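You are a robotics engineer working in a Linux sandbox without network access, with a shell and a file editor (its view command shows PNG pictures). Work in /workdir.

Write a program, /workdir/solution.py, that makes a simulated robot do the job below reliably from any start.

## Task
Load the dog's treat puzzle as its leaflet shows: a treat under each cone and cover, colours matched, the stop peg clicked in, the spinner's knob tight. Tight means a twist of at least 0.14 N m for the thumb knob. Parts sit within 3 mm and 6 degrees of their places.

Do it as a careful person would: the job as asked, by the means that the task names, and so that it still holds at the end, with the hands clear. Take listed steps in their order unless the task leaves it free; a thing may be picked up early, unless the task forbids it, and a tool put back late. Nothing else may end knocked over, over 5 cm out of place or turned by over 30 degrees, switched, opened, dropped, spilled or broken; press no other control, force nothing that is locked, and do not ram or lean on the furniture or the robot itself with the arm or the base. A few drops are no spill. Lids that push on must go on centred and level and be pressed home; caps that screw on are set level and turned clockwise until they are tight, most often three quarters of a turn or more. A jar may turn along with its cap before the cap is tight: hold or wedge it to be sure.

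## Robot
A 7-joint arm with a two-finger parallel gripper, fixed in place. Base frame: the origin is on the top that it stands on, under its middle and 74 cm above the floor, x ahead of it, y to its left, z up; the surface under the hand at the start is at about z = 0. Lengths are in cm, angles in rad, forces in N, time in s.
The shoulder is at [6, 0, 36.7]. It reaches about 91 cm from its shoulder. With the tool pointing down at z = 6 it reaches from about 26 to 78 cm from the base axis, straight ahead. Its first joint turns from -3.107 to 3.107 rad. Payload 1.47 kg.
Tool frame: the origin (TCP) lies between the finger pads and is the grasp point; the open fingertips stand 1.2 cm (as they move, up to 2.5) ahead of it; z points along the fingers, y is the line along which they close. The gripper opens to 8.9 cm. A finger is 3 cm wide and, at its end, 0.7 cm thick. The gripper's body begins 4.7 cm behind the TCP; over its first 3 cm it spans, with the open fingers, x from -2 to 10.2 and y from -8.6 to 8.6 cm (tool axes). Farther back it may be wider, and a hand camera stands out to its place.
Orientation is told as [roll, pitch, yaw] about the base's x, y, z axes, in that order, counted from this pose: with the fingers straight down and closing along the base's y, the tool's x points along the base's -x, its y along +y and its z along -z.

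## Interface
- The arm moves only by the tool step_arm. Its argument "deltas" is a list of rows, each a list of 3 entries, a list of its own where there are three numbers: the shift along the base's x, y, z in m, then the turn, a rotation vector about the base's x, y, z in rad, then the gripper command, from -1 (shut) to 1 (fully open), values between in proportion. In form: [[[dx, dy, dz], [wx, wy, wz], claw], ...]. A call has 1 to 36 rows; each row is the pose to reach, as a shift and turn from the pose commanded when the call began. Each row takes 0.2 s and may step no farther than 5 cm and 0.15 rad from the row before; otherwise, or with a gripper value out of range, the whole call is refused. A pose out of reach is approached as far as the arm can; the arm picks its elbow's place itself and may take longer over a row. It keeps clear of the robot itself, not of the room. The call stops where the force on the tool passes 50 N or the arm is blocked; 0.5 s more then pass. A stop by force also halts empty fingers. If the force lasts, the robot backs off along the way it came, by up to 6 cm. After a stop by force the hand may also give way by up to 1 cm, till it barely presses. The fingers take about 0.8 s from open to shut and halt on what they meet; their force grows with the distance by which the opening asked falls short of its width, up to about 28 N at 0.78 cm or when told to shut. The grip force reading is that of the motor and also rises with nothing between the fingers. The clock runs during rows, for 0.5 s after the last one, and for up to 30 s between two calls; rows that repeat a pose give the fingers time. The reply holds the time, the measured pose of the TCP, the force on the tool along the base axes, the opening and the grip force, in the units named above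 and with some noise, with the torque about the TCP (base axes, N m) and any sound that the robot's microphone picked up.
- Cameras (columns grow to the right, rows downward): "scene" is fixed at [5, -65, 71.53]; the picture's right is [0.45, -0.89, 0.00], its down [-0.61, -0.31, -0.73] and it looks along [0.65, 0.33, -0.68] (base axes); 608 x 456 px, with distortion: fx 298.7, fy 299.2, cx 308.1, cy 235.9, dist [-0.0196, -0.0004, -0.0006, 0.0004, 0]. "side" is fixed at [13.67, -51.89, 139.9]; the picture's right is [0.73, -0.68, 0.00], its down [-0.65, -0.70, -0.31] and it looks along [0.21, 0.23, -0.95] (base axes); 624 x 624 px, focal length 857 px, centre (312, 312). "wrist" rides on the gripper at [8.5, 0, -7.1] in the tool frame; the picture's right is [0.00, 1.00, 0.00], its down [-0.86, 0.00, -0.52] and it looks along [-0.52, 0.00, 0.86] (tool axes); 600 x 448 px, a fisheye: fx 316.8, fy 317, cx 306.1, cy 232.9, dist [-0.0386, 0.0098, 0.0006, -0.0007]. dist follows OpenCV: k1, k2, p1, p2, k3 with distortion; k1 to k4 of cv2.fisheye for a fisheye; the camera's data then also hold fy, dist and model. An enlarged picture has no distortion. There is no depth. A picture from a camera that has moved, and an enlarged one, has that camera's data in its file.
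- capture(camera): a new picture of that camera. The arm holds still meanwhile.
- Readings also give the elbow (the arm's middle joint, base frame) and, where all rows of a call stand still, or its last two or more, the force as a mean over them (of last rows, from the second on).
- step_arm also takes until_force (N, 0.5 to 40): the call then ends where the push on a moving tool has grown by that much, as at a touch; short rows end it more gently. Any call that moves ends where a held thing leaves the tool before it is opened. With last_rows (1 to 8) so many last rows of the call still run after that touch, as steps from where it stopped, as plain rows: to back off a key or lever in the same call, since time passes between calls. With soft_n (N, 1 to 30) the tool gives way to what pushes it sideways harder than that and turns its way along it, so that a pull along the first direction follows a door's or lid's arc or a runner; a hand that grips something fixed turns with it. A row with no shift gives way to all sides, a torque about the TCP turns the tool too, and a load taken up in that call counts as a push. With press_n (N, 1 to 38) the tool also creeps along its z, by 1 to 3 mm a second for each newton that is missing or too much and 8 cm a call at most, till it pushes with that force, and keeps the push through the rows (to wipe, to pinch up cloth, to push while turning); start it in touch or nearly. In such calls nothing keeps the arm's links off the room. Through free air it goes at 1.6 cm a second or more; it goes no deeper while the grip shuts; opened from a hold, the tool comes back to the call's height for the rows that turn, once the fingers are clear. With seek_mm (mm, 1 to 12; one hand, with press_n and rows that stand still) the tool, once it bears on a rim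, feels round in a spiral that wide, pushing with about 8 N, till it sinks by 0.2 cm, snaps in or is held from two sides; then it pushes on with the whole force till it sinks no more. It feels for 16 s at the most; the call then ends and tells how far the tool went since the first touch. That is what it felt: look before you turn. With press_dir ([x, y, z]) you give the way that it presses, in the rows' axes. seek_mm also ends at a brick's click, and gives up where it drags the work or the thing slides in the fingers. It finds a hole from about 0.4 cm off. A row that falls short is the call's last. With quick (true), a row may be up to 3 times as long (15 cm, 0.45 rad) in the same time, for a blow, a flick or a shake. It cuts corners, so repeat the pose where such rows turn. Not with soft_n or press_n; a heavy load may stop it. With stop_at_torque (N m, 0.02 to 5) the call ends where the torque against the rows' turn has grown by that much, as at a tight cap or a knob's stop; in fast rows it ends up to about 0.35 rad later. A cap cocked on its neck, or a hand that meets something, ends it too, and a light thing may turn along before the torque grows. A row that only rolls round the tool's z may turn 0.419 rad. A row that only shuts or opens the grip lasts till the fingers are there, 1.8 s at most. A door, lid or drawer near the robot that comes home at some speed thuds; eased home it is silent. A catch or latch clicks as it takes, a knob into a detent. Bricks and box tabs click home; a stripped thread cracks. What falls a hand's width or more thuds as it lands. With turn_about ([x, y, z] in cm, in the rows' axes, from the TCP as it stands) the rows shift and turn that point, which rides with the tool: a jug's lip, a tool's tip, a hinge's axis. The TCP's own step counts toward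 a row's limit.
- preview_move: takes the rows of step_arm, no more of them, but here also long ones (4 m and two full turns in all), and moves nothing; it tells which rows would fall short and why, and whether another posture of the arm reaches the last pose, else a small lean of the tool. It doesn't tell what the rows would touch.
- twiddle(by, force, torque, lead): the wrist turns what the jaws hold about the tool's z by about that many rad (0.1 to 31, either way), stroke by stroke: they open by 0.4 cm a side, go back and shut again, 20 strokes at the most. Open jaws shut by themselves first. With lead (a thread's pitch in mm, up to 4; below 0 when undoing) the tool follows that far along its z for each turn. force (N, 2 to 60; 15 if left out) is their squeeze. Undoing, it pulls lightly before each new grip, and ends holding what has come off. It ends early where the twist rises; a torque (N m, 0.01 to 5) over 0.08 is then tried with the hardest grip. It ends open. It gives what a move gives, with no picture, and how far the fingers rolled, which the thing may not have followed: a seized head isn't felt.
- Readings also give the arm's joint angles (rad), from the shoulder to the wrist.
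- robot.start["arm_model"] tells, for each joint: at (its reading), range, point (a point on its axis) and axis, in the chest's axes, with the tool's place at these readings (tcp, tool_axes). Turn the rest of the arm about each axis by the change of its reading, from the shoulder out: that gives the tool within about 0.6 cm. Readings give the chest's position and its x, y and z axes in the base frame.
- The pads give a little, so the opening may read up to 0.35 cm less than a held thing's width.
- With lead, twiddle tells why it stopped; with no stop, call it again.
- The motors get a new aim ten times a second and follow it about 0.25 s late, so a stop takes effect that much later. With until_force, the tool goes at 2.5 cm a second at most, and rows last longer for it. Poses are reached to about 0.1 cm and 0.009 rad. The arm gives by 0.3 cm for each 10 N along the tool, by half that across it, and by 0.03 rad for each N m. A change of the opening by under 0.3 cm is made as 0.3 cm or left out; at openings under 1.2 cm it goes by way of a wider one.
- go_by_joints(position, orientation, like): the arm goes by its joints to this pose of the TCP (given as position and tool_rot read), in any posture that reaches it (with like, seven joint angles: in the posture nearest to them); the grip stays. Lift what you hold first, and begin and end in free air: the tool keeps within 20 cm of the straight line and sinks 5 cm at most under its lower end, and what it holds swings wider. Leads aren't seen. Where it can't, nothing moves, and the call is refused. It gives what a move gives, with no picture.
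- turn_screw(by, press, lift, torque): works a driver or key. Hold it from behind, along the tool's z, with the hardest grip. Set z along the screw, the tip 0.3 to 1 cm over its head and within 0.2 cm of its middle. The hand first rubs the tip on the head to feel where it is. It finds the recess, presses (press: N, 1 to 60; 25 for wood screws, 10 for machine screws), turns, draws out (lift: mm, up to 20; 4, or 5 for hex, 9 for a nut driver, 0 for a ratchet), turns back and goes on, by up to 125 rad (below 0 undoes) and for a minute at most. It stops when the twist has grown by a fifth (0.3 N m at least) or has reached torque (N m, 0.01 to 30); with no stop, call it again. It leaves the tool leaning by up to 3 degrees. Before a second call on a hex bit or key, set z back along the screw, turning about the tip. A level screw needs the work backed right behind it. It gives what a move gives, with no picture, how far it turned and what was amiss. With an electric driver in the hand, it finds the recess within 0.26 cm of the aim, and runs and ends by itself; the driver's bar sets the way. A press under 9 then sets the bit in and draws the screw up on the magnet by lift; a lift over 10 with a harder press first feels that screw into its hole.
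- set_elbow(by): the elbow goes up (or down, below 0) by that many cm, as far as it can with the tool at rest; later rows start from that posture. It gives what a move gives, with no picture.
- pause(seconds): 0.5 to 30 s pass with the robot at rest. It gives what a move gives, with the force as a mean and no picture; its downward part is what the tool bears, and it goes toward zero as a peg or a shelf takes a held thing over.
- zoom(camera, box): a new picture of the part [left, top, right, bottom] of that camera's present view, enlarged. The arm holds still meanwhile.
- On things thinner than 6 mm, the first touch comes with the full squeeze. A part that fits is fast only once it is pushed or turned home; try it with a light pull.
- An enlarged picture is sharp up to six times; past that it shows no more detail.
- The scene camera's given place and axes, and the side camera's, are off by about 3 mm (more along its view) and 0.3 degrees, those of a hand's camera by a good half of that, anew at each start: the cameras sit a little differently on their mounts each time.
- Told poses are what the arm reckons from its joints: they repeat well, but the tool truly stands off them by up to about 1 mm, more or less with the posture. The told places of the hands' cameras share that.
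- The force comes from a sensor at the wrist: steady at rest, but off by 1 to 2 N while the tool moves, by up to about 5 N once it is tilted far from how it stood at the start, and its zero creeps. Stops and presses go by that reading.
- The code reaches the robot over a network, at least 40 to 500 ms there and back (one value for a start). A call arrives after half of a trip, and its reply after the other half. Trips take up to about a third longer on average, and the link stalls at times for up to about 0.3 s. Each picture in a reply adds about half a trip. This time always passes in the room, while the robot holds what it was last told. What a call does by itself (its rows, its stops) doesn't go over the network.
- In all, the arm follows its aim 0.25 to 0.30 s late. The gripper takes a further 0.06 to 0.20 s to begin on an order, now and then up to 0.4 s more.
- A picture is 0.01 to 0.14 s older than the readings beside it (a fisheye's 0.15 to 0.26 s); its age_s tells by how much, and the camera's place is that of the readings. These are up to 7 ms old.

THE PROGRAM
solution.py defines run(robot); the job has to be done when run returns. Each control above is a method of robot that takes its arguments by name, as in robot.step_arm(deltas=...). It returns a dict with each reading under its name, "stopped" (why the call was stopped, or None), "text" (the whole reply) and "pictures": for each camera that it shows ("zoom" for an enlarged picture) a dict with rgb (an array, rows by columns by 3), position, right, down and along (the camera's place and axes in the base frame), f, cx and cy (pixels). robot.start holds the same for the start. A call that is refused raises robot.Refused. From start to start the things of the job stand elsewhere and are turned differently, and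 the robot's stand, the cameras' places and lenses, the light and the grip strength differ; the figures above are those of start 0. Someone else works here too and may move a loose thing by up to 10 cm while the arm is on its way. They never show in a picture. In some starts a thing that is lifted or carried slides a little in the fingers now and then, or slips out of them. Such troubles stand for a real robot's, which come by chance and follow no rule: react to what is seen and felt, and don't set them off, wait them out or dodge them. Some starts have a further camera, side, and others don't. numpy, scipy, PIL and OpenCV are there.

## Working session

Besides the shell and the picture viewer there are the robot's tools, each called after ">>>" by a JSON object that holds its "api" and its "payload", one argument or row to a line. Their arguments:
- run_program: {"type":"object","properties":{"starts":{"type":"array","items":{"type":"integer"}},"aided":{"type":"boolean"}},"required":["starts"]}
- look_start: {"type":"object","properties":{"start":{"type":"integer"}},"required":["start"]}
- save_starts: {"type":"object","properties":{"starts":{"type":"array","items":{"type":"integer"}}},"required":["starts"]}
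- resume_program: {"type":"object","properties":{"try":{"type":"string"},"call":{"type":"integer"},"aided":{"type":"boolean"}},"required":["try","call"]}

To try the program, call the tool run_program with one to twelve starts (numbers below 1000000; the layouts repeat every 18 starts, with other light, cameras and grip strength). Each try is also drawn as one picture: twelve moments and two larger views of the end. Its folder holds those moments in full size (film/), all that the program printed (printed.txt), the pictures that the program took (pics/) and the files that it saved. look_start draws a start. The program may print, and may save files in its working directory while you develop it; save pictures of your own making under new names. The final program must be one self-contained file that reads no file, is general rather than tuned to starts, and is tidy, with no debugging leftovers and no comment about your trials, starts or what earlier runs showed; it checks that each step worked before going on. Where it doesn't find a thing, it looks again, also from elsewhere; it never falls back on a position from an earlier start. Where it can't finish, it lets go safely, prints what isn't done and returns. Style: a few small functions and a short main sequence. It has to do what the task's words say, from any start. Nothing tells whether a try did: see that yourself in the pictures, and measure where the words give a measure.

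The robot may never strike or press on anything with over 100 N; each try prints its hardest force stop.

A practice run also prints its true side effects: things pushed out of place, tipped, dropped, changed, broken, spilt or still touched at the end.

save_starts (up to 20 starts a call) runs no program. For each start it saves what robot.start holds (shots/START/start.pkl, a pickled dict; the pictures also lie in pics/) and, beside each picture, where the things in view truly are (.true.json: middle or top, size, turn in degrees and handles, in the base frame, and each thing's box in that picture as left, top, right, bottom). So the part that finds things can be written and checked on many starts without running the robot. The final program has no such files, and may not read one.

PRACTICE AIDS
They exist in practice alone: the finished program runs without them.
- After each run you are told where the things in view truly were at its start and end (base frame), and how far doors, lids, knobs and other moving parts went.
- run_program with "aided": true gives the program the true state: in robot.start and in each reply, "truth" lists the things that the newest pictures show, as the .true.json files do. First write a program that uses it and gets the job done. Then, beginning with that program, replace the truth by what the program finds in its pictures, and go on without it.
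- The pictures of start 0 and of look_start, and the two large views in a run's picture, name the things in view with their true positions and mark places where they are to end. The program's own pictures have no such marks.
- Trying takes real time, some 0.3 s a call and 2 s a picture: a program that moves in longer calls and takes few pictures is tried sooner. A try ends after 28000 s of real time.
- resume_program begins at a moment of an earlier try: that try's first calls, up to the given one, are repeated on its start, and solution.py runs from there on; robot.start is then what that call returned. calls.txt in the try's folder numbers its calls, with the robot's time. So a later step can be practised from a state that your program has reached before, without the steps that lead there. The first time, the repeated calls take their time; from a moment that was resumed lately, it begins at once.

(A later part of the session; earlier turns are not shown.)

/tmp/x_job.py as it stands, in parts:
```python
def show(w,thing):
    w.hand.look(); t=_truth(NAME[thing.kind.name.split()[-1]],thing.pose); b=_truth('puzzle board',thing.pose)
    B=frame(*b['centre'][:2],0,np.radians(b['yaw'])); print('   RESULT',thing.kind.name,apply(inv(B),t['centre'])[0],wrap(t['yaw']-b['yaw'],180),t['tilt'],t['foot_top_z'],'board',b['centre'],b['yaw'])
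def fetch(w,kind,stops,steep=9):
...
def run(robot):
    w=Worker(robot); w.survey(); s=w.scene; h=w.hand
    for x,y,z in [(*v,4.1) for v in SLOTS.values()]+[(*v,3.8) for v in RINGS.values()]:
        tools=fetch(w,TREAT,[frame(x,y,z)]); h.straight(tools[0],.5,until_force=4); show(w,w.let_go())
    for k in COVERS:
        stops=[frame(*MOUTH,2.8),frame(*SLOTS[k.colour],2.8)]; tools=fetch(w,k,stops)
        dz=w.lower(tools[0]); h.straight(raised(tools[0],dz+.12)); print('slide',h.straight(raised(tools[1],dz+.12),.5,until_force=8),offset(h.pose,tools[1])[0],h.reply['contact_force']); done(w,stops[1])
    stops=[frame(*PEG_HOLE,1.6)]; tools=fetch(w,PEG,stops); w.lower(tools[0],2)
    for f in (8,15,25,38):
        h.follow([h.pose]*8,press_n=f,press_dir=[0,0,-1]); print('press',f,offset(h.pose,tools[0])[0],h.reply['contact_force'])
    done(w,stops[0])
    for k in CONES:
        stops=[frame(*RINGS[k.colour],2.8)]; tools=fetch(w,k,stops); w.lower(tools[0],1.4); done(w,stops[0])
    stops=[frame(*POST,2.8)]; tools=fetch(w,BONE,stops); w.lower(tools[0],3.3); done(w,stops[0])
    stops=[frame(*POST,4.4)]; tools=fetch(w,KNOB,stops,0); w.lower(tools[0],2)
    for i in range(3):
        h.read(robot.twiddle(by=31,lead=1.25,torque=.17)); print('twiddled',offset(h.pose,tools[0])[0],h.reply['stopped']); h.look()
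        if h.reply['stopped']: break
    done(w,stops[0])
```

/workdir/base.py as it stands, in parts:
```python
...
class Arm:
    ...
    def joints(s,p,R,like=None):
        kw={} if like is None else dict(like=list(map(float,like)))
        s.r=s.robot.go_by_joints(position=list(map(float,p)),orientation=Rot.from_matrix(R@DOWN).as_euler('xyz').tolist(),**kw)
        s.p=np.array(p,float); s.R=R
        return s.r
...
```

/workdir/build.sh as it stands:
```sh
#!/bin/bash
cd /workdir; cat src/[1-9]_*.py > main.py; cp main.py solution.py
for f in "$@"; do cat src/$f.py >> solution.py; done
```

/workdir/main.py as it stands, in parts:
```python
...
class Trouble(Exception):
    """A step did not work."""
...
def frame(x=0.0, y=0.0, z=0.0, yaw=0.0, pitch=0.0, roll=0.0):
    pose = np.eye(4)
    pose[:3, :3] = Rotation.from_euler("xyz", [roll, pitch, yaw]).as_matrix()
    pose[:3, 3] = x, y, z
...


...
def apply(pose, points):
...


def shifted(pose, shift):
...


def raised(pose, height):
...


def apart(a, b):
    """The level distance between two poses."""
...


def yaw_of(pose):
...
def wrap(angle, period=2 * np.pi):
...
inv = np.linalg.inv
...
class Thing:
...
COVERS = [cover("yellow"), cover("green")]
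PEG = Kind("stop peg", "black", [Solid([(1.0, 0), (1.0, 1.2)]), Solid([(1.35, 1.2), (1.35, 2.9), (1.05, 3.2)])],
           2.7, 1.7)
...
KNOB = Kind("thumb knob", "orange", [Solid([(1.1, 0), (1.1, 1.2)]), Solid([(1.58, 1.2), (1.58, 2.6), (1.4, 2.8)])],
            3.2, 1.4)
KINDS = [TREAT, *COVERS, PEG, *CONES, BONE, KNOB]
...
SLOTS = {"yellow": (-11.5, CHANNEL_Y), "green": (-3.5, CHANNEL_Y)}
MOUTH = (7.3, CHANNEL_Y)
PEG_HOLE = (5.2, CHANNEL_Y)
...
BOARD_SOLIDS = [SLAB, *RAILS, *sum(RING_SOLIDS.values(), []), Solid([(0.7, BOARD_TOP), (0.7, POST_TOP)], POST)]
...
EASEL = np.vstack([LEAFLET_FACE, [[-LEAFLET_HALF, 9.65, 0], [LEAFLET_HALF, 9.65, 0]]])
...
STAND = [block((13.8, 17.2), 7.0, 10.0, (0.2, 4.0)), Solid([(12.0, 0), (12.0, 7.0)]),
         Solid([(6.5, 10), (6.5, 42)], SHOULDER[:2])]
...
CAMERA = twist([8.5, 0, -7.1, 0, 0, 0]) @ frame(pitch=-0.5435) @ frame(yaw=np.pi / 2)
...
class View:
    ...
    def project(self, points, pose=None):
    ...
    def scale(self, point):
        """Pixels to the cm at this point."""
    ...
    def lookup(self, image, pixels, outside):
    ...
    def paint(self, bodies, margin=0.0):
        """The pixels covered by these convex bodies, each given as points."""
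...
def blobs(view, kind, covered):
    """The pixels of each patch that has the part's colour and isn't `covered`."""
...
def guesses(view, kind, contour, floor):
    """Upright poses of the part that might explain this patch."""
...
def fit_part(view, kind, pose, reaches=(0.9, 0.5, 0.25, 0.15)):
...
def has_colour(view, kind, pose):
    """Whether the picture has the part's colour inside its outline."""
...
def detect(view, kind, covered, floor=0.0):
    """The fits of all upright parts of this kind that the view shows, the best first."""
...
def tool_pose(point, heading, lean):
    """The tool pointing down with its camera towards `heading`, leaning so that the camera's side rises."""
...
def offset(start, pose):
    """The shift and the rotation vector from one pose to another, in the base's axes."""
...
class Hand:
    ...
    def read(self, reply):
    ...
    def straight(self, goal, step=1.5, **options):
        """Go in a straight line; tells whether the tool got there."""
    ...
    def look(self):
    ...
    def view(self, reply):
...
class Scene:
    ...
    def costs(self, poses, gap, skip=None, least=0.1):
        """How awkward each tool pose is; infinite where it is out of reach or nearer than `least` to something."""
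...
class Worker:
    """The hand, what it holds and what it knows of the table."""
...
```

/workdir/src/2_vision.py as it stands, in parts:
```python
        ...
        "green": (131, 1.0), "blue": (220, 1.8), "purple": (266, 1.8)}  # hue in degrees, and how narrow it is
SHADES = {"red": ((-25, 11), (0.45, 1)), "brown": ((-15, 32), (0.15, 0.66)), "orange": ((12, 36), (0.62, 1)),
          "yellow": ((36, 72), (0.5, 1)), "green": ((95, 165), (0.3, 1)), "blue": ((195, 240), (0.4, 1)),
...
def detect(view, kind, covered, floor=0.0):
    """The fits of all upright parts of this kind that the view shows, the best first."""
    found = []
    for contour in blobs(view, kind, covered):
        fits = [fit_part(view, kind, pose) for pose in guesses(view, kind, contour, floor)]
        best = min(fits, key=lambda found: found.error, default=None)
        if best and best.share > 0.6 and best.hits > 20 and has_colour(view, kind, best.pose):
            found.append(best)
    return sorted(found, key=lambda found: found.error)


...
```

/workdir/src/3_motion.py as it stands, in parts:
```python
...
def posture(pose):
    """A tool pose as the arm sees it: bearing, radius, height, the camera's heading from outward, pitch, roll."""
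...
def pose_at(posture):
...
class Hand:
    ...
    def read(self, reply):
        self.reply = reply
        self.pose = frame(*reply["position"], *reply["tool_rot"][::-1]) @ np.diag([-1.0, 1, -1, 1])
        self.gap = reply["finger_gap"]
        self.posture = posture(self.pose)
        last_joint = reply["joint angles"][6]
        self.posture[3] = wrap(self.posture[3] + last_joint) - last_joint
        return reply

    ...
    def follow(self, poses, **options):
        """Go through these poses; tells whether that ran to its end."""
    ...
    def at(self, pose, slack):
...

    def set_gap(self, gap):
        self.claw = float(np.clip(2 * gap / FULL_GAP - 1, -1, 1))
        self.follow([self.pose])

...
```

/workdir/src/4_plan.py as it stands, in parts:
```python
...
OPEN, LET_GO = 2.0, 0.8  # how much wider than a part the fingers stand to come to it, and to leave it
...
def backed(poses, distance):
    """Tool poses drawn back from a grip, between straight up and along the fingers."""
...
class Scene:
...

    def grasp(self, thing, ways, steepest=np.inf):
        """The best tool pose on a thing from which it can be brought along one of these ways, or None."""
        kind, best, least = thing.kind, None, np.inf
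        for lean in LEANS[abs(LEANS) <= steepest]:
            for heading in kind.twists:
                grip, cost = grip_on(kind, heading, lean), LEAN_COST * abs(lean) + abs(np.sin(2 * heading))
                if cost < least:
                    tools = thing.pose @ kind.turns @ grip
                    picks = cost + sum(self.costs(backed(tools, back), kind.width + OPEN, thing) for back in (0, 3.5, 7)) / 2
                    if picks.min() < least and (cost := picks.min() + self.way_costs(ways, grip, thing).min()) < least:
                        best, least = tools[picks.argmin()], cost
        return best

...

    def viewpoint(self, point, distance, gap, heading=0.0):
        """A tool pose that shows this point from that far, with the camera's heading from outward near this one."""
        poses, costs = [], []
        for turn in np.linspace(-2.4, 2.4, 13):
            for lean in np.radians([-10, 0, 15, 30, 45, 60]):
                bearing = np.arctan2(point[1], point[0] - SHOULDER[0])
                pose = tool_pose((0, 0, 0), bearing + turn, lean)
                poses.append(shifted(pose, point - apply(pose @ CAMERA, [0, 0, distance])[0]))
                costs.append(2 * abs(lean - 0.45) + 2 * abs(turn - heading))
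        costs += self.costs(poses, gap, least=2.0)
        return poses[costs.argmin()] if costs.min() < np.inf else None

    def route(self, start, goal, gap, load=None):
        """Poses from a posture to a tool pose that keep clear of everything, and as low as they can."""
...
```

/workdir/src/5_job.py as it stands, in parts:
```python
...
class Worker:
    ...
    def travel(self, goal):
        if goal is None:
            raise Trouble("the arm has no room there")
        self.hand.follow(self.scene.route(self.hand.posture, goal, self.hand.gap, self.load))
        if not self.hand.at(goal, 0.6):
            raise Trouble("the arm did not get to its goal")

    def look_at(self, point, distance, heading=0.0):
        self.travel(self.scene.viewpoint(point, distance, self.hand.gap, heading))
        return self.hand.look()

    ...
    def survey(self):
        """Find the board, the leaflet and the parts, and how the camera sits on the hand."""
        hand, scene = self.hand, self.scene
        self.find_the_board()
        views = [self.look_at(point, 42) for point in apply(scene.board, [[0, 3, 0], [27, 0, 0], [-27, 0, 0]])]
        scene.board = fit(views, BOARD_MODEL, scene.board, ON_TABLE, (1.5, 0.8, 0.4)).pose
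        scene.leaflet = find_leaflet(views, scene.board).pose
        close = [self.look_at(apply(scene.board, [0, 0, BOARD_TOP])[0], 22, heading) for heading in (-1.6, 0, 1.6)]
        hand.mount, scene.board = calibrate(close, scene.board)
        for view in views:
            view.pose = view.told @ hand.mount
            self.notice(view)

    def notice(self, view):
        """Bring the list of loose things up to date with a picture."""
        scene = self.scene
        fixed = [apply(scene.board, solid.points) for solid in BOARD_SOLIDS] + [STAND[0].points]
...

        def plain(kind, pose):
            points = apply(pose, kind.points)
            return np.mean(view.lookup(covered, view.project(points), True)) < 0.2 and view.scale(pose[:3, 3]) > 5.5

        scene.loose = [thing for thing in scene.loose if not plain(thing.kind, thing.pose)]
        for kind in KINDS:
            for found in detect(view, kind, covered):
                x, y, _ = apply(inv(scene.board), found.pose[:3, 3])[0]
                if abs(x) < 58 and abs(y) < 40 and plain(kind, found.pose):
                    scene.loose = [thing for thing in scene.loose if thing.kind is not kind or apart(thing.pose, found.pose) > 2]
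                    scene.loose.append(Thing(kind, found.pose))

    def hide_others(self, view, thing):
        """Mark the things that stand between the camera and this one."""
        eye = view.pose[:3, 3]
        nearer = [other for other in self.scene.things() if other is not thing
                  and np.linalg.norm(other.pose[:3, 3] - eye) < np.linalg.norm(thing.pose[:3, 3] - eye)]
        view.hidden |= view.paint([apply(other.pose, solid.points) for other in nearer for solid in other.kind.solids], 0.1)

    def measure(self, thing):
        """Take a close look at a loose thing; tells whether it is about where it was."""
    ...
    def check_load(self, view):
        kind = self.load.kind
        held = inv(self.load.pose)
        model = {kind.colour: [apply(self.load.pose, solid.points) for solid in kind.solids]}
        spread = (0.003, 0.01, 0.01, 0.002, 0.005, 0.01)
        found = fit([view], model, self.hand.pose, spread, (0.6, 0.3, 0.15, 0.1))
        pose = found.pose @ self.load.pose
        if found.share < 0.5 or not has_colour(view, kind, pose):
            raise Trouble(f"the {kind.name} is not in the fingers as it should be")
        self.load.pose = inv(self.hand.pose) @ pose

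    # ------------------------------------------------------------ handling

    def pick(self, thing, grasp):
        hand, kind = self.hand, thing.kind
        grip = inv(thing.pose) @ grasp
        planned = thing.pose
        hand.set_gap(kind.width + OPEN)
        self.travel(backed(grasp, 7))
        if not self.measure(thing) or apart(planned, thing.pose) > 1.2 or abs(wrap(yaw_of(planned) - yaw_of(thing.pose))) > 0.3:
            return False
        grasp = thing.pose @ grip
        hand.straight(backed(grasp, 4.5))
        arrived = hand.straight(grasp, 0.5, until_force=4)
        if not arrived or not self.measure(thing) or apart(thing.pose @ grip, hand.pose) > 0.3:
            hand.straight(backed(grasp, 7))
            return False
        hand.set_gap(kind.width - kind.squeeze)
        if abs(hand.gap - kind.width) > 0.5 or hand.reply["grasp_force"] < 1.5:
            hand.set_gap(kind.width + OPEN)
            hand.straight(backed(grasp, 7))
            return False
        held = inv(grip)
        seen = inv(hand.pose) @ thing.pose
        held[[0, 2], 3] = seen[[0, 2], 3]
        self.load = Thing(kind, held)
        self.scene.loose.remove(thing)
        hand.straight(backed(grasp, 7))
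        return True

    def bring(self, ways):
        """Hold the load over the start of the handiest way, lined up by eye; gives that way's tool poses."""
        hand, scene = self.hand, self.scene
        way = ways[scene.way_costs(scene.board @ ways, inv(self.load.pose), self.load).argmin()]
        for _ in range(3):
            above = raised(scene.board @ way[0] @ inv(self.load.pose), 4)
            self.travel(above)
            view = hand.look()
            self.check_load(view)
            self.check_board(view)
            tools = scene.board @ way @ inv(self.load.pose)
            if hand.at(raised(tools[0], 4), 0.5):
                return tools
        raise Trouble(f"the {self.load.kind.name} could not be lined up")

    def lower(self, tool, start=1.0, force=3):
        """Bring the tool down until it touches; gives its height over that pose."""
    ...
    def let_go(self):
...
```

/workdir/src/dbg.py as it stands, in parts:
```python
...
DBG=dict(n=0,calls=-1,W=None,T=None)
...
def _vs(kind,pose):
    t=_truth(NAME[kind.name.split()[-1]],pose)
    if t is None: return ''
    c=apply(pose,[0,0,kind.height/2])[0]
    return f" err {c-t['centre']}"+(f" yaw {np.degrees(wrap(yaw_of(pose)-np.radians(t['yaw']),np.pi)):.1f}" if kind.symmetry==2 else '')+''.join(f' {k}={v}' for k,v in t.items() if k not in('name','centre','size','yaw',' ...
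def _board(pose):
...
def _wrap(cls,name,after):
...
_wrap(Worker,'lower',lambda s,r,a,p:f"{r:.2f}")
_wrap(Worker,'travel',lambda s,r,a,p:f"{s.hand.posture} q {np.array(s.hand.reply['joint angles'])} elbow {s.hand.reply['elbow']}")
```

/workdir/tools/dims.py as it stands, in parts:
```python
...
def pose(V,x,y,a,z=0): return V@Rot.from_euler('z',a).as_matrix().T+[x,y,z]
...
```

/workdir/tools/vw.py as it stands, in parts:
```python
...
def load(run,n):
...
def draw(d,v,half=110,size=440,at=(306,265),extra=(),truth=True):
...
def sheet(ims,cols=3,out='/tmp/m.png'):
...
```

```bash
cd /workdir && python3 - <<'EOF'
s=open('src/5_job.py').read()
a=s.index("        def plain(kind, pose):"); b=s.index("    def hide_others")
s=s[:a]+'''        def plain(kind, pose):
            points = apply(pose, kind.points)
            return np.mean(view.lookup(covered, view.project(points), True)) < 0.2 and view.scale(pose[:3, 3]) > 5.5

        scene.loose = [thing for thing in scene.loose
                       if not plain(thing.kind, thing.pose) or has_colour(view, thing.kind, thing.pose)]
        for kind in KINDS:
            for found in detect(view, kind, covered):
                x, y, _ = apply(inv(scene.board), found.pose[:3, 3])[0]
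                if abs(x) < 58 and abs(y) < 40 and plain(kind, found.pose):
                    scene.loose = [thing for thing in scene.loose if thing.kind is not kind or apart(thing.pose, found.pose) > 2]
                    scene.loose.append(Thing(kind, found.pose))

'''+s[b:]
open('src/5_job.py','w').write(s)
EOF
cat > /tmp/d.py <<'EOF'
import sys; sys.path[:0]=['/workdir/tools']
from vw import *
D,_=load(13,20)
for n in (4,6,8):
    d,v=load(13,n)
    cov=v.hidden|v.paint([apply(D['board'],s.points) for s in BOARD_SOLIDS]+[STAND[0].points]+[apply(D['leaflet'],EASEL)],.2)
    for k in (KNOB,):
        for c in blobs(v,k,cov):
            for g in guesses(v,k,c,0):
                f=fit_part(v,k,g); m=v.paint([apply(f.pose,s.points) for s in k.solids]); col=np.median(v.rgb[m],axis=0)
                print(n,k.name,c.mean(0),f.pose[:2,3],f.hits,round(f.share,2),round(f.error,3),has_colour(v,k,f.pose),cv2.cvtColor(col[None,None],cv2.COLOR_RGB2HSV)[0,0],v.scale(f.pose[:3,3]))
EOF
./build.sh dbg x_job; python3 /tmp/d.py
```

```text
4 thumb knob [384.61 361.89] [ 29.54 -19.25] 27 0.33 0.22 False [30.62  0.29 88.56] 6.640690342597326
4 thumb knob [234.78 360.9 ] [36.25  0.87] 28 0.35 0.211 False [28.11  0.27 77.67] 6.704661757439497
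4 thumb knob [483.68 154.28] [ 54.07 -43.93] 36 0.42 0.193 False [ 41.92   0.65 193.75] 6.174581551507645
4 thumb knob [359.04  28.46] [ 77.71 -31.16] 59 0.69 0.127 True [ 26.06   0.62 236.79] 6.088192990083804
6 thumb knob [234.87 185.72] [ 77.76 -31.06] 45 0.53 0.14 True [ 22.3    0.82 222.54] 7.297273957167492
8 thumb knob [276.59 286.69] [21.81  5.71] 27 0.34 0.212 False [37.46  0.25 62.41] 7.051305242142455
8 thumb knob [460.14 254.  ] [ 29.84 -20.24] 27 0.32 0.22 False [19.63  0.23 96.01] 6.49440696497838
8 thumb knob [354.34 254.15] [27.94 -3.56] 27 0.34 0.203 False [35.4   0.28 73.23] 7.310439662820664
8 thumb knob [289.38 217.81] [31.69  5.03] 30 0.35 0.203 False [34.76  0.24 65.88] 7.633337132374023
8 thumb knob [330.57 187.46] [36.16  0.63] 32 0.38 0.194 False [33.34  0.25 72.82] 7.755170247025257
8 thumb knob [244.88 176.5 ] [37.46 11.34] 34 0.4 0.196 False [  1.98   0.72 147.21] 7.716039039261588
8 thumb knob [585.36 136.18] [ 54.01 -42.39] 60 0.64 0.172 False [ 41.35   0.69 142.24] 5.0198684144636125
```

>>> {"api": "run_program", "payload": {
  "starts": [0],
  "aided": true
}}

```text
start 0: the program crashed; ended at 154 s after 86 calls; force stops 0; side effects: none; picture: runs/015_start0/film.png
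truly, at the start (base frame, cm): puzzle board middle [48.7, -16.6, 2.8], turned -46.0 degrees; liver treat middle [30.3, -19.6, 0.8], turned -22.0 degrees; liver treat middle [28.5, -3.8, 0.8], turned -25.0 degrees; liver treat middle [22.3, 5.9, 0.8], turned 1.0 degrees; liver treat middle [36.8, 0.7, 0.8], turned 63.0 degrees; liver treat middle [32.2, 5.4, 0.8], turned 131.0 degrees; wooden cone middle [37.1, 11.0, 2.6], turned -55.0 degrees; wooden cone middle [32.3, 17.6, 2.6], turned -78.0 degrees; wooden cone middle [40.8, 4.8, 2.6], turned -50.0 degrees; sliding cover middle [54.6, -43.7, 1.7], turned -18.0 degrees; sliding cover middle [63.3, -33.7, 1.7], turned -31.0 degrees; bone spinner middle [83.3, -23.4, 0.8], turned -54.0 degrees; stop peg middle [72.2, -33.1, 1.6], turned -61.0 degrees; thumb knob middle [78.1, -31.0, 1.4], turned -77.0 degrees; puzzle leaflet middle [62.8, 9.8, 13.3], turned -53.0 degrees
truly, at the end (base frame, cm): puzzle board middle [48.7, -16.6, 2.8], turned -46.0 degrees; liver treat middle [45.5, -3.7, 1.7], turned 23.0 degrees; liver treat middle [41.5, -17.9, 1.7], turned 26.0 degrees; liver treat middle [52.2, -9.9, 1.7], turned -22.0 degrees; liver treat middle [44.8, -10.8, 1.7], turned 68.0 degrees; liver treat middle [36.4, -12.7, 1.7], turned 108.0 degrees; wooden cone middle [37.1, 11.0, 2.6], turned -55.0 degrees; wooden cone middle [32.3, 17.6, 2.6], turned -78.0 degrees; wooden cone middle [40.8, 4.8, 2.6], turned -50.0 degrees; sliding cover middle [54.6, -43.7, 1.7], turned -18.0 degrees; sliding cover middle [63.3, -33.7, 1.7], turned -31.0 degrees; bone spinner middle [83.3, -23.4, 0.8], turned -54.0 degrees; stop peg middle [72.2, -33.1, 1.6], turned -61.0 degrees; thumb knob middle [78.1, -31.0, 1.4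], turned -77.0 degrees; puzzle leaflet middle [62.8, 9.8, 13.3], turned -53.0 degrees
gap 2.4 r17 psi 0.0 lean -22 t=115.8
[65] travel: [-0.22 47.23 11.09 -0.06  0.39  0.  ] q [ 0.06  1.41 -0.93  0.83 -2.28 -1.61  2.82] elbow [35.58, -2.59, 38.3]
[66] check_load: (n19 s0.54 e0.146) moved [ 0. -0.  0.] [ 0.    0.07 -0.03] err [-0.33 -0.01  0.03] tilt=1 foot_top_z=[7.8, 9.4]
[66] check_board: (n429 s0.93 e0.046) err [-0.2  -0.13] 0.1
   RESULT treat [-2.39  7.17  1.7 ] 24.0 0 [0.9, 2.5] board [48.7, -16.6, 2.8] -46.0
[72] travel: [-0.7  31.28 10.22 -0.1   0.    0.  ] q [ 0.12  0.63 -1.06  2.37 -2.18 -0.68  2.25] elbow [25.7, -2.31, 58.9]
[73] measure: treat True (n71 s1.00 e0.023) err [-0.13  0.07  0.  ] tilt=0 foot_top_z=[0.0, 1.6]
[76] measure: treat True (n73 s1.00 e0.031) err [-0.11  0.03  0.  ] tilt=0 foot_top_z=[0.0, 1.6]
[78] pick: treat True gap 2.4 r31 psi -0.1 lean -0 t=139.6
[79] travel: [-0.09 39.51 10.92  0.07 -0.01  0.  ] q [ 0.53  0.75 -0.88  2.01 -2.3  -0.79  2.31] elbow [27.3, 7.91, 55.91]
[80] check_load: (n22 s0.67 e0.124) moved [0.04 0.   0.02] [-0.    0.71 -0.03] err [-0.06  0.01  0.01] tilt=1 foot_top_z=[7.8, 9.4]
[80] check_board: (n495 s0.91 e0.059) err [-0.24 -0.13] 0.1
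   RESULT treat [-11.5    6.66   1.7 ] 69.0 0 [0.9, 2.5] board [48.7, -16.6, 2.8] -46.0
[86]   > out of reach, approached as far as the arm can: row 12 (row 12: the arm is stretched; short by 0.7 cm and 0.0 rad) F [-0.1, 0.1, -0.4] M [0.0, -0.02, 0.01]
[86] travel TROUBLE the arm did not get to its goal (n495 s0.91 e0.059)
[86] pick TROUBLE the arm did not get to its goal (n495 s0.91 e0.059)
Traceback (most recent call last):
  File "solution.py", line 1042, in run
    stops=[frame(*MOUTH,2.8),frame(*SLOTS[k.colour],2.8)]; tools=fetch(w,k,stops)
                                                                 ~~~~~^^^^^^^^^^^
  File "solution.py", line 1033, in fetch
    assert w.pick(th,g)
           ~~~~~~^^^^^^
  File "solution.py", line 981, in g
    try: r=f(self,*a,**k)
           ~^^^^^^^^^^^^^
  File "solution.py", line 908, in pick
    self.travel(backed(grasp, 7))
    ~~~~~~~~~~~^^^^^^^^^^^^^^^^^^
  File "solution.py", line 981, in g
    try: r=f(self,*a,**k)
           ~^^^^^^^^^^^^^
  File "solution.py", line 808, in travel
    raise Trouble("the arm did not get to its goal")
<run_path>.Trouble: the arm did not get to its goal
```

```bash
cd /workdir && grep travel runs/015_start0/printed.txt | cut -c1-140; python3 -c "
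import pickle; s=pickle.load(open('shots/0/start.pkl','rb')); print(s['arm_model']['range'])"; head -c 600 runs/014_start0/printed.txt
```

```text
[3] travel: [-0.31 44.28 31.59  0.   -0.53  0.  ] q [-0.05 -0.38 -0.28  2.65 -0.26  0.33  0.18] elbow [-0.08, -1.2, 65.8]
[5] travel: [-0.52 68.24 31.57 -0.   -0.52  0.01] q [-0.19  0.44 -0.38  1.73  0.31  0.49 -0.2 ] elbow [22.11, -5.1, 61.21]
[7] travel: [ 0.13 29.55 31.31 -0.   -0.27 -0.  ] q [ 0.26 -0.86 -0.13  2.84 -0.14  0.9   0.12] elbow [-12.09, -5.5, 59.71]
[9] travel: [-0.3  45.66 14.38 -1.67 -0.52 -0.  ] q [-0.45  0.41  0.37  2.13 -0.8   0.98  2.45] elbow [21.4, -5.3, 61.58]
[11] travel: [-0.37 42.17 14.47 -0.   -0.53  0.  ] q [-0.9   0.22  0.39  2.41 -2.56 -0.01  2.4 ] elbow [14.52, -7.5, 64.21]
[13] travel: [-0.45 45.7  14.41  1.68 -0.52 -0.  ] q [-0.89  0.88  0.24  1.48 -2.79 -1.03  0.98] elbow [23.21, -19.21, 51.49]
[16] travel: [ 0.2  27.19 10.11 -0.08  0.14 -0.  ] q [ 0.75  0.51 -0.72  2.33 -2.59 -0.64  2.62] elbow [21.3, 9.61, 60.29]
[23] travel: [-0.4  32.91 11.2   0.13  0.14  0.  ] q [ 0.23  0.67 -0.82  2.11 -2.51 -0.8   2.4 ] elbow [27.21, 0.99, 57.6]
[30] travel: [-0.17 23.63 10.13  0.08  0.26  0.  ] q [ 0.5   0.58 -0.81  2.35 -2.58 -0.73  2.47] elbow [24.59, 5.79, 59.2]
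[37] travel: [-0.47 40.35 11.14  1.24  0.26  0.  ] q [ 0.23  0.85 -0.79  1.79 -2.71 -0.84  1.66] elbow [30.71, 1.91, 53.2]
[44] travel: [ 0.02 30.62 10.11 -0.41  0.    0.  ] q [ 0.78  0.56 -0.99  2.39 -2.25 -0.62  2.61] elbow [22.0, 9.6, 59.92]
[51] travel: [-0.27 40.03 11.07  0.    0.    0.  ] q [ 0.38  0.79 -0.93  1.98 -2.26 -0.84  2.35] elbow [28.99, 4.61, 55.1]
[58] travel: [ 0.35 18.64 10.01  0.01  0.39  0.  ] q [ 1.06  0.62 -0.86  2.44 -2.55 -0.78  2.46] elbow [19.2, 15.39, 58.5]
[65] travel: [-0.22 47.23 11.09 -0.06  0.39  0.  ] q [ 0.06  1.41 -0.93  0.83 -2.28 -1.61  2.82] elbow [35.58, -2.59, 38.3]
[72] travel: [-0.7  31.28 10.22 -0.1   0.    0.  ] q [ 0.12  0.63 -1.06  2.37 -2.18 -0.68  2.25] elbow [25.7, -2.31, 58.9]
[79] travel: [-0.09 39.51 10.92  0.07 -0.01  0.  ] q [ 0.53  0.75 -0.88  2.01 -2.3  -0.79  2.31] elbow [27.3, 7.91, 55.91]
[86] travel TROUBLE the arm did not get to its goal (n495 s0.91 e0.059)
    self.travel(backed(grasp, 7))
  File "solution.py", line 808, in travel
[[-3.05433, 3.05433], [-2.02458, 2.05949], [-3.05433, 3.05433], [-0.05236, 3.15905], [-3.05433, 3.05433], [-1.65806, 3.10669], [-3.05433, 3.05433]]
[[-3.05433, 3.05433], [-2.02458, 2.05949], [-3.05433, 3.05433], [-0.05236, 3.15905], [-3.05433, 3.05433], [-1.65806, 3.10669], [-3.05433, 3.05433]]
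[ 0.2 42.  35.   0.  -0.5  0. ] [ 0.32 -0.51 -0.12  2.64 -0.13  0.51  0.09] [-3.01, -3.6, 64.9]
[ 0.3 35.  12.   0.   0.   0. ] [ 0.41  0.07 -0.11  2.68  0.02  0.39 -0.02] [13.02, 2.5, 65.5]
[ 0.35 28.   10.    0.    0.14  0.  ] [ 0.43  0.03 -0.08  2.81  0.01  0.45 -0.01] [11.7, 2.11, 65.81]
[ 0.35 27.    4.    0.    0.14  0.  ] [ 0.46  0.29 -0.07  2.8   0.14  0.2  -0.11] [18.18, 5.61, 63.3]
[ 0.35 28.   10.    0.    0.14  0.  ] [ 0.51  0.03 -0.15 
```

```bash
cd /workdir; python3 - <<'EOF'
s=open('src/3_motion.py').read()
s=s.replace('''        last_joint = reply["joint angles"][6]
        self.posture[3] = wrap(self.posture[3] + last_joint) - last_joint
''','''        joints = reply["joint angles"]
        self.posture[3] = wrap(self.posture[3] + joints[4] + joints[6]) - joints[4] - joints[6]
        self.flipped = abs(joints[4]) > 1.5
''')
s=s.replace('''    def set_gap(self, gap):''','''    def unflip(self):
        """Turn the wrist back to the side on which the arm reaches farthest. The tool swings about meanwhile."""
        self.read(self.robot.go_by_joints(position=self.reply["position"], orientation=self.reply["tool_rot"],
                                          like=[float(self.posture[0]), -0.5, 0, 2.6, 0, 0.5, 0]))

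    def set_gap(self, gap):''')
open('src/3_motion.py','w').write(s)
s=open('src/5_job.py').read()
s=s.replace('''        self.hand.follow(self.scene.route(self.hand.posture, goal, self.hand.gap, self.load))
        if not self.hand.at(goal, 0.6):
            raise Trouble("the arm did not get to its goal")

    def look_at(self, point, distance, heading=0.0):
        self.travel(self.scene.viewpoint(point, distance, self.hand.gap, heading))
''','''        hand, scene = self.hand, self.scene
        for attempt in range(3):
            if attempt == 2 or hand.flipped and (attempt or not self.load):
                bearing = 0 if scene.board is None else posture(scene.board)[0]
                hand.follow(scene.route(hand.posture, pose_at([bearing, 42, 35, 0, -0.5, 0]), hand.gap, self.load))
                hand.unflip()
            hand.follow(scene.route(hand.posture, goal, hand.gap, self.load))
            if hand.at(goal, 0.6):
                return
        raise Trouble("the arm did not get to its goal")

    def look_at(self, point, distance, heading=0.0, lean=0.45):
        self.travel(self.scene.viewpoint(point, distance, self.hand.gap, heading, lean))
''')
s=s.replace("22, heading) for heading in","24, heading, 0) for heading in")
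open('src/5_job.py','w').write(s)
s=open('src/4_plan.py').read()
s=s.replace("def viewpoint(self, point, distance, gap, heading=0.0):","def viewpoint(self, point, distance, gap, heading, best_lean):").replace("2 * abs(lean - 0.45)","3 * abs(lean - best_lean)")
open('src/4_plan.py','w').write(s)
s=open('src/2_vision.py').read()
s=s.replace("best.share > 0.6 and best.hits > 20","best.share > 0.45 and best.hits > 20").replace('"orange": ((12, 36), (0.62, 1))','"orange": ((12, 35), (0.58, 1))')
open('src/2_vision.py','w').write(s)
s=open('src/dbg.py').read()
s=s.replace("""f\"{s.hand.posture} q {np.array(s.hand.reply['joint angles'])} elbow {s.hand.reply['elbow']}\")""","""s.hand.flipped and f\"FLIPPED {s.hand.posture} q {np.array(s.hand.reply['joint angles'])}\")
_wrap(Hand,'unflip',lambda s,r,a,p:f\"q {np.array(s.reply['joint angles'])}\")""")
s=s.replace("''.join(f' {k}={v}' for k,v in t.items() if k not in('name','centre','size','yaw','box','pixel'))","(f\" TILT {t['tilt']}\" if t['tilt']>1 else '')")
open('src/dbg.py','w').write(s)
EOF
./build.sh dbg x_job
```

```text
(no output)
```

>>> {"api": "run_program", "payload": {
  "starts": [0],
  "aided": true
}}

```text
start 0: the program crashed; ended at 226 s after 124 calls; force stops 0; side effects: none; picture: runs/016_start0/film.png
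truly, at the start (base frame, cm): puzzle board middle [48.7, -16.6, 2.8], turned -46.0 degrees; liver treat middle [30.3, -19.6, 0.8], turned -22.0 degrees; liver treat middle [28.5, -3.8, 0.8], turned -25.0 degrees; liver treat middle [22.3, 5.9, 0.8], turned 1.0 degrees; liver treat middle [36.8, 0.7, 0.8], turned 63.0 degrees; liver treat middle [32.2, 5.4, 0.8], turned 131.0 degrees; wooden cone middle [37.1, 11.0, 2.6], turned -55.0 degrees; wooden cone middle [32.3, 17.6, 2.6], turned -78.0 degrees; wooden cone middle [40.8, 4.8, 2.6], turned -50.0 degrees; sliding cover middle [54.6, -43.7, 1.7], turned -18.0 degrees; sliding cover middle [63.3, -33.7, 1.7], turned -31.0 degrees; bone spinner middle [83.3, -23.4, 0.8], turned -54.0 degrees; stop peg middle [72.2, -33.1, 1.6], turned -61.0 degrees; thumb knob middle [78.1, -31.0, 1.4], turned -77.0 degrees; puzzle leaflet middle [62.8, 9.8, 13.3], turned -53.0 degrees
truly, at the end (base frame, cm): puzzle board middle [43.4, -11.1, 2.8], turned -55.0 degrees; liver treat middle [42.8, 2.4, 1.7], turned 69.0 degrees; liver treat middle [36.5, -11.5, 1.7], turned 16.0 degrees; liver treat middle [47.8, -5.2, 1.7], turned -49.0 degrees; liver treat middle [40.7, -4.7, 1.7], turned 13.0 degrees; liver treat middle [32.1, -4.8, 1.7], turned 98.0 degrees; wooden cone middle [36.6, 11.9, 2.6], turned -52.0 degrees; wooden cone middle [32.3, 17.6, 2.6], turned -78.0 degrees; wooden cone middle [38.7, 7.9, 2.6], turned -44.0 degrees; sliding cover middle [32.4, -6.2, 4.4], turned -54.0 degrees; sliding cover middle [41.2, -18.2, 4.4], turned -47.0 degrees; bone spinner middle [83.3, -23.4, 0.8], turned -54.0 degrees; stop peg middle [72.2, -33.1, 1.6], turned -61.0 degrees; thumb knob middle [78.1, -31.0, 1.4], turned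 -77.0 degrees; puzzle leaflet middle [62.8, 9.8, 13.3], turned -53.0 degrees
[-0.18 -0.06] 0.1
   RESULT treat [-11.58   6.87   1.7 ] -55.0 0 [0.9, 2.5] board [48.7, -16.6, 2.8] -46.0
[87] measure: yellow cover True (n115 s0.80 e0.061) err [-0.25 -0.03 -0.02] yaw -0.9
[90] measure: yellow cover True (n90 s0.83 e0.064) err [-0.14 -0.01 -0.02] yaw 0.4
[92] pick: yellow cover True gap 2.21 r65 psi 0.4 lean -0 t=164.9
[94] check_load: (n84 s0.94 e0.029) moved [0.02 0.   0.02] [-0.    0.22  0.19] err [-0.09  0.02 -0.08] yaw 0.1
[94] check_board: (n200 s0.94 e0.042) err [-0.08 -0.06] 0.3
[96]   > stopped in row 10: the force on the tool changed by as much as was asked; the commanded pose now lies on the row's line, as far along as the tool got F [-0.2, 0.2, 0.4] M [-0.01, 0.01, 0.0]
[96] lower: -0.08
slide True [ 0.01  0.06 -0.03] [1.9, 0.7, -0.6]
   RESULT yellow cover [-10.47  -6.24   4.4 ] 1.0 0 [2.7, 6.1] board [47.9, -16.3, 2.8] -47.0
[105] measure: green cover True (n97 s0.68 e0.071) err [-0.2  -0.07 -0.02] yaw -0.9
[108] measure: green cover True (n74 s0.65 e0.103) err [-0.11 -0.04 -0.02] yaw -0.5
[110] pick: green cover True gap 2.21 r66 psi -0.0 lean -0 t=200.1
[112] check_load: (n77 s0.87 e0.063) moved [-0.14  0.   -0.  ] [-0.02 -1.82  0.42] err [-0.14  0.03 -0.03] yaw -0.1
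[112] check_board: (n180 s0.94 e0.039) err [-0.04  0.03] 0.1
[114] check_load: (n78 s0.88 e0.055) moved [-0.04  0.    0.01] [-0.01 -0.46  0.13] err [-0.13  0.03 -0.05] yaw -0.1 TILT 2
[114] check_board: (n188 s0.93 e0.036) err [-0.05  0.02] 0.1
[116]   > stopped in row 10: the force on the tool changed by as much as was asked; the commanded pose now lies on the row's line, as far along as the tool got F [-0.3, 0.7, 0.3] M [-0.02, -0.02, 0.02]
[116] lower: 0.01
slide True [-0.1   0.16 -0.06] [2.0, -3.7, -4.5]
   RESULT green cover [ 4.55 -5.87  4.4 ] 8.0 0 [2.7, 6.1] board [43.4, -11.1, 2.8] -55.0
[124] measure: stop peg False (n10 s1.00 e0.029) err [ 6.98 14.64  0.  ]
[124] pick: stop peg False gap 4.74 r75 psi -0.2 lean 15 t=225.2
Traceback (most recent call last):
  File "solution.py", line 1058, in run
    stops=[frame(*PEG_HOLE,1.6)]; tools=fetch(w,PEG,stops); w.lower(tools[0],2)
                                        ~~~~~^^^^^^^^^^^^^
  File "solution.py", line 1047, in fetch
    assert w.pick(th,g)
           ~~~~~~^^^^^^
AssertionError
```

```bash
cd /workdir && cat > src/x_t.py <<'EOF'

def run(robot):
    w=Worker(robot); DBG['W']=w; h=w.hand; s=w.scene; s.board=frame(48.55,-16.65,0,np.radians(-46)); s.leaflet=frame(62.5,9.8,0,np.radians(-53))
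    h.straight(raised(h.pose,4)); out={}
    def shot(name,pt,dist,heading,lean,half):
        P=tool_pose((0,0,0),yaw_of(s.board)+heading,lean); pt=apply(s.board,pt)[0]; P=shifted(P,pt-apply(P@CAMERA@frame(pitch=0,roll=-.35),[0,0,dist])[0])
        print(name,posture(P),s.costs([P],8.9)); w.travel(P); v=h.look(); c=v.project(pt[None])[0]
        z=robot.zoom(camera='wrist',box=[c[0]-half,c[1]-half,c[0]+half,c[1]+half])['pictures']['zoom']; out[name]=z
    shot('low',[3.8,-6.2,3.3],24,0,-.35,55)
    shot('top',[3,-6.2,3.3],17,0,.2,85)
    shot('side',[3,-6.2,3.3],22,-1.57,-.3,75)
    pickle.dump(out,open('z.pkl','wb'))
EOF
./build.sh dbg x_t
```

```text
(no output)
```

>>> {"api": "run_program", "payload": {
  "starts": [0],
  "aided": true
}}

```text
start 0: the program ran to its end; ended at 19 s after 11 calls; force stops 0; side effects: none; picture: runs/017_start0/film.png
truly, at the start (base frame, cm): puzzle board middle [48.7, -16.6, 2.8], turned -46.0 degrees; liver treat middle [30.3, -19.6, 0.8], turned -22.0 degrees; liver treat middle [28.5, -3.8, 0.8], turned -25.0 degrees; liver treat middle [22.3, 5.9, 0.8], turned 1.0 degrees; liver treat middle [36.8, 0.7, 0.8], turned 63.0 degrees; liver treat middle [32.2, 5.4, 0.8], turned 131.0 degrees; wooden cone middle [37.1, 11.0, 2.6], turned -55.0 degrees; wooden cone middle [32.3, 17.6, 2.6], turned -78.0 degrees; wooden cone middle [40.8, 4.8, 2.6], turned -50.0 degrees; sliding cover middle [54.6, -43.7, 1.7], turned -18.0 degrees; sliding cover middle [63.3, -33.7, 1.7], turned -31.0 degrees; bone spinner middle [83.3, -23.4, 0.8], turned -54.0 degrees; stop peg middle [72.2, -33.1, 1.6], turned -61.0 degrees; thumb knob middle [78.1, -31.0, 1.4], turned -77.0 degrees; puzzle leaflet middle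 [62.8, 9.8, 13.3], turned -53.0 degrees
truly, at the end (base frame, cm): puzzle board middle [48.7, -16.6, 2.8], turned -46.0 degrees; liver treat middle [30.3, -19.6, 0.8], turned -22.0 degrees; liver treat middle [28.5, -3.8, 0.8], turned -25.0 degrees; liver treat middle [22.3, 5.9, 0.8], turned 1.0 degrees; liver treat middle [36.8, 0.7, 0.8], turned 63.0 degrees; liver treat middle [32.2, 5.4, 0.8], turned 131.0 degrees; wooden cone middle [37.1, 11.0, 2.6], turned -55.0 degrees; wooden cone middle [32.3, 17.6, 2.6], turned -78.0 degrees; wooden cone middle [40.8, 4.8, 2.6], turned -50.0 degrees; sliding cover middle [54.6, -43.7, 1.7], turned -18.0 degrees; sliding cover middle [63.3, -33.7, 1.7], turned -31.0 degrees; bone spinner middle [83.3, -23.4, 0.8], turned -54.0 degrees; stop peg middle [72.2, -33.1, 1.6], turned -61.0 degrees; thumb knob middle [78.1, -31.0, 1.4], turned -77.0 degrees
low [-0.58 59.05  7.26 -0.22  0.35  0.  ] [0.16]
top [-0.54 50.15  7.73 -0.26 -0.2   0.  ] [0.08]
side [-0.74 44.62  7.13 -1.63  0.3   0.  ] [0.49]
```

```bash
cd /workdir; cat > /tmp/d.py <<'EOF'
import sys; sys.path[:0]=['/workdir/tools']
from vw import *
Z=pickle.load(open('runs/017_start0/z.pkl','rb')); ims=[(255*(z['rgb']/255)**.7).astype(np.uint8) for z in Z.values()]
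d,v=load(16,114); ims.append(draw(d,v,130,600,(306,230),truth=False))
sheet(ims,2)
EOF
python3 /tmp/d.py
```

```text
(no output)
```

View /tmp/m.png

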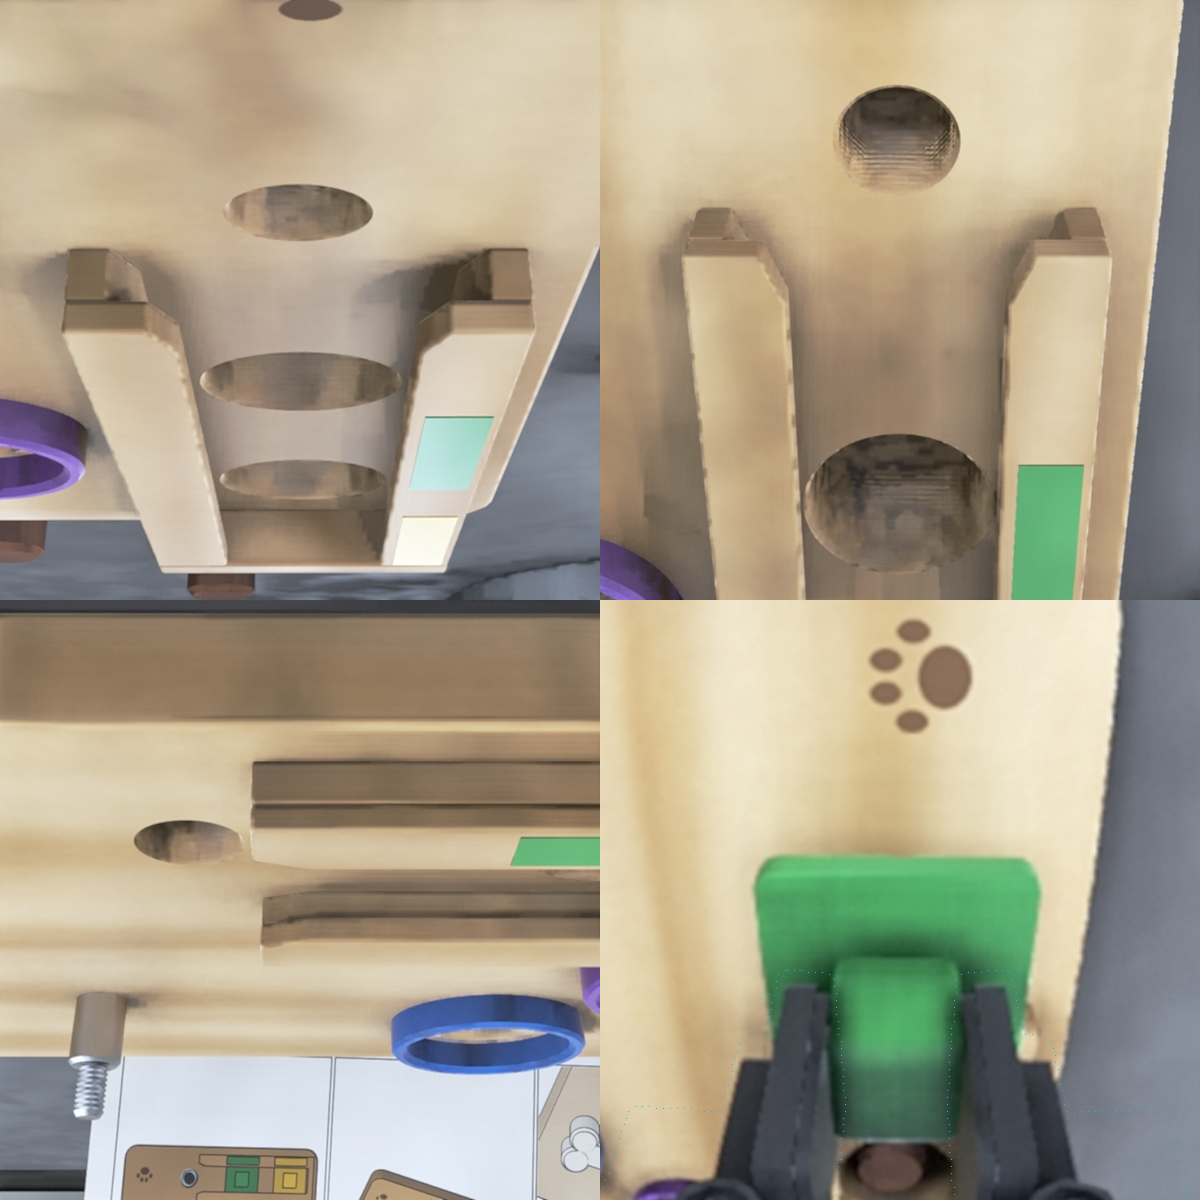

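```bash
cd /workdir && python3 - <<'EOF'
s=open('src/4_plan.py').read()
s=s.replace("def grasp(self, thing, ways, steepest=np.inf):","def grasp(self, thing, ways, steepest=np.inf, headings=None):").replace("for heading in kind.twists:","for heading in headings or kind.twists:")
open('src/4_plan.py','w').write(s)
s=open('src/5_job.py').read()
a=s.index("    def pick(self"); b=s.index("    def bring(")
s=s[:a]+'''    def reach_for(self, thing, grasp):
        """Put the open fingers round a thing; tells whether that worked, and else backs off."""
        hand, planned, grip = self.hand, thing.pose, inv(thing.pose) @ grasp
        hand.set_gap(thing.kind.width + OPEN)
        self.travel(backed(grasp, 7))
        if not self.measure(thing) or apart(planned, thing.pose) > 1.2 or abs(wrap(yaw_of(planned) - yaw_of(thing.pose))) > 0.3:
            return False
        seen = thing.pose
        grasp = seen @ grip
        hand.straight(backed(grasp, 4.5))
        if hand.straight(grasp, 0.5, until_force=4) and self.measure(thing) and apart(thing.pose, seen) < 0.4:
            thing.pose = seen
            return True
        hand.straight(backed(grasp, 7))
        return False

    def pick(self, thing, grasp):
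        hand, kind, grip = self.hand, thing.kind, inv(thing.pose) @ grasp
        if not self.reach_for(thing, grasp):
            return False
        hand.set_gap(kind.width - kind.squeeze)
        if abs(hand.gap - kind.width) < 0.5 and hand.reply["grasp_force"] > 1.5:
            self.load = Thing(kind, inv(grip))
            self.load.pose[[0, 2], 3] = (inv(hand.pose) @ thing.pose)[[0, 2], 3]
            self.scene.loose.remove(thing)
        else:
            hand.set_gap(kind.width + OPEN)
        hand.straight(backed(hand.pose, 7))
        return self.load is not None

'''+s[b:]
s=s.replace("        self.load.pose = inv(self.hand.pose) @ pose\n","        if not self.hand.at(found.pose, 0.45):\n            self.load.pose = inv(self.hand.pose) @ pose\n")
open('src/5_job.py','w').write(s)
s=open('src/x_job.py').read()
a=s.index("    for x,y,z in"); b=s.index("    stops=[frame(*PEG_HOLE")
s=s[:a]+'''    s.loose=[t for t in s.loose if t.kind is not PEG or t.pose[1,3]<-30]
    for k in COVERS:
        tools=fetch(w,k,[frame(*MOUTH,2.8)]); w.lower(tools[0]); th=w.let_go(); s.loose.append(th); th.pose=frame(*th.pose[:2,3],2.8,yaw_of(th.pose)); show(w,th)
        slot=frame(*SLOTS[k.colour],2.8); ways=s.board@slot@k.turns[:,None]
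        g=s.grasp(th,ways,headings=[np.pi/2]); assert w.reach_for(th,g); h.set_gap(2.7)
        grip=inv(th.pose)@h.pose; turn=k.turns[int(abs(wrap(yaw_of(th.pose)-yaw_of(s.board)))>1.5)]; grip=turn@inv(th.pose)@(th.pose@inv(th.pose)@h.pose)
        end=s.board@frame(-(h.gap-2.15)/2)@slot@grip
        print('slide',h.straight(end,.5,until_force=3),offset(h.pose,end)[0],h.reply['contact_force']); h.set_gap(3.5); h.straight(raised(h.pose,5))
        s.loose.remove(th); th.pose=s.board@slot; show(w,th); s.fitted.append(Thing(k,slot))
'''+s[b:]
open('src/x_job.py','w').write(s)
EOF
./build.sh dbg x_job
```

```text
(no output)
```

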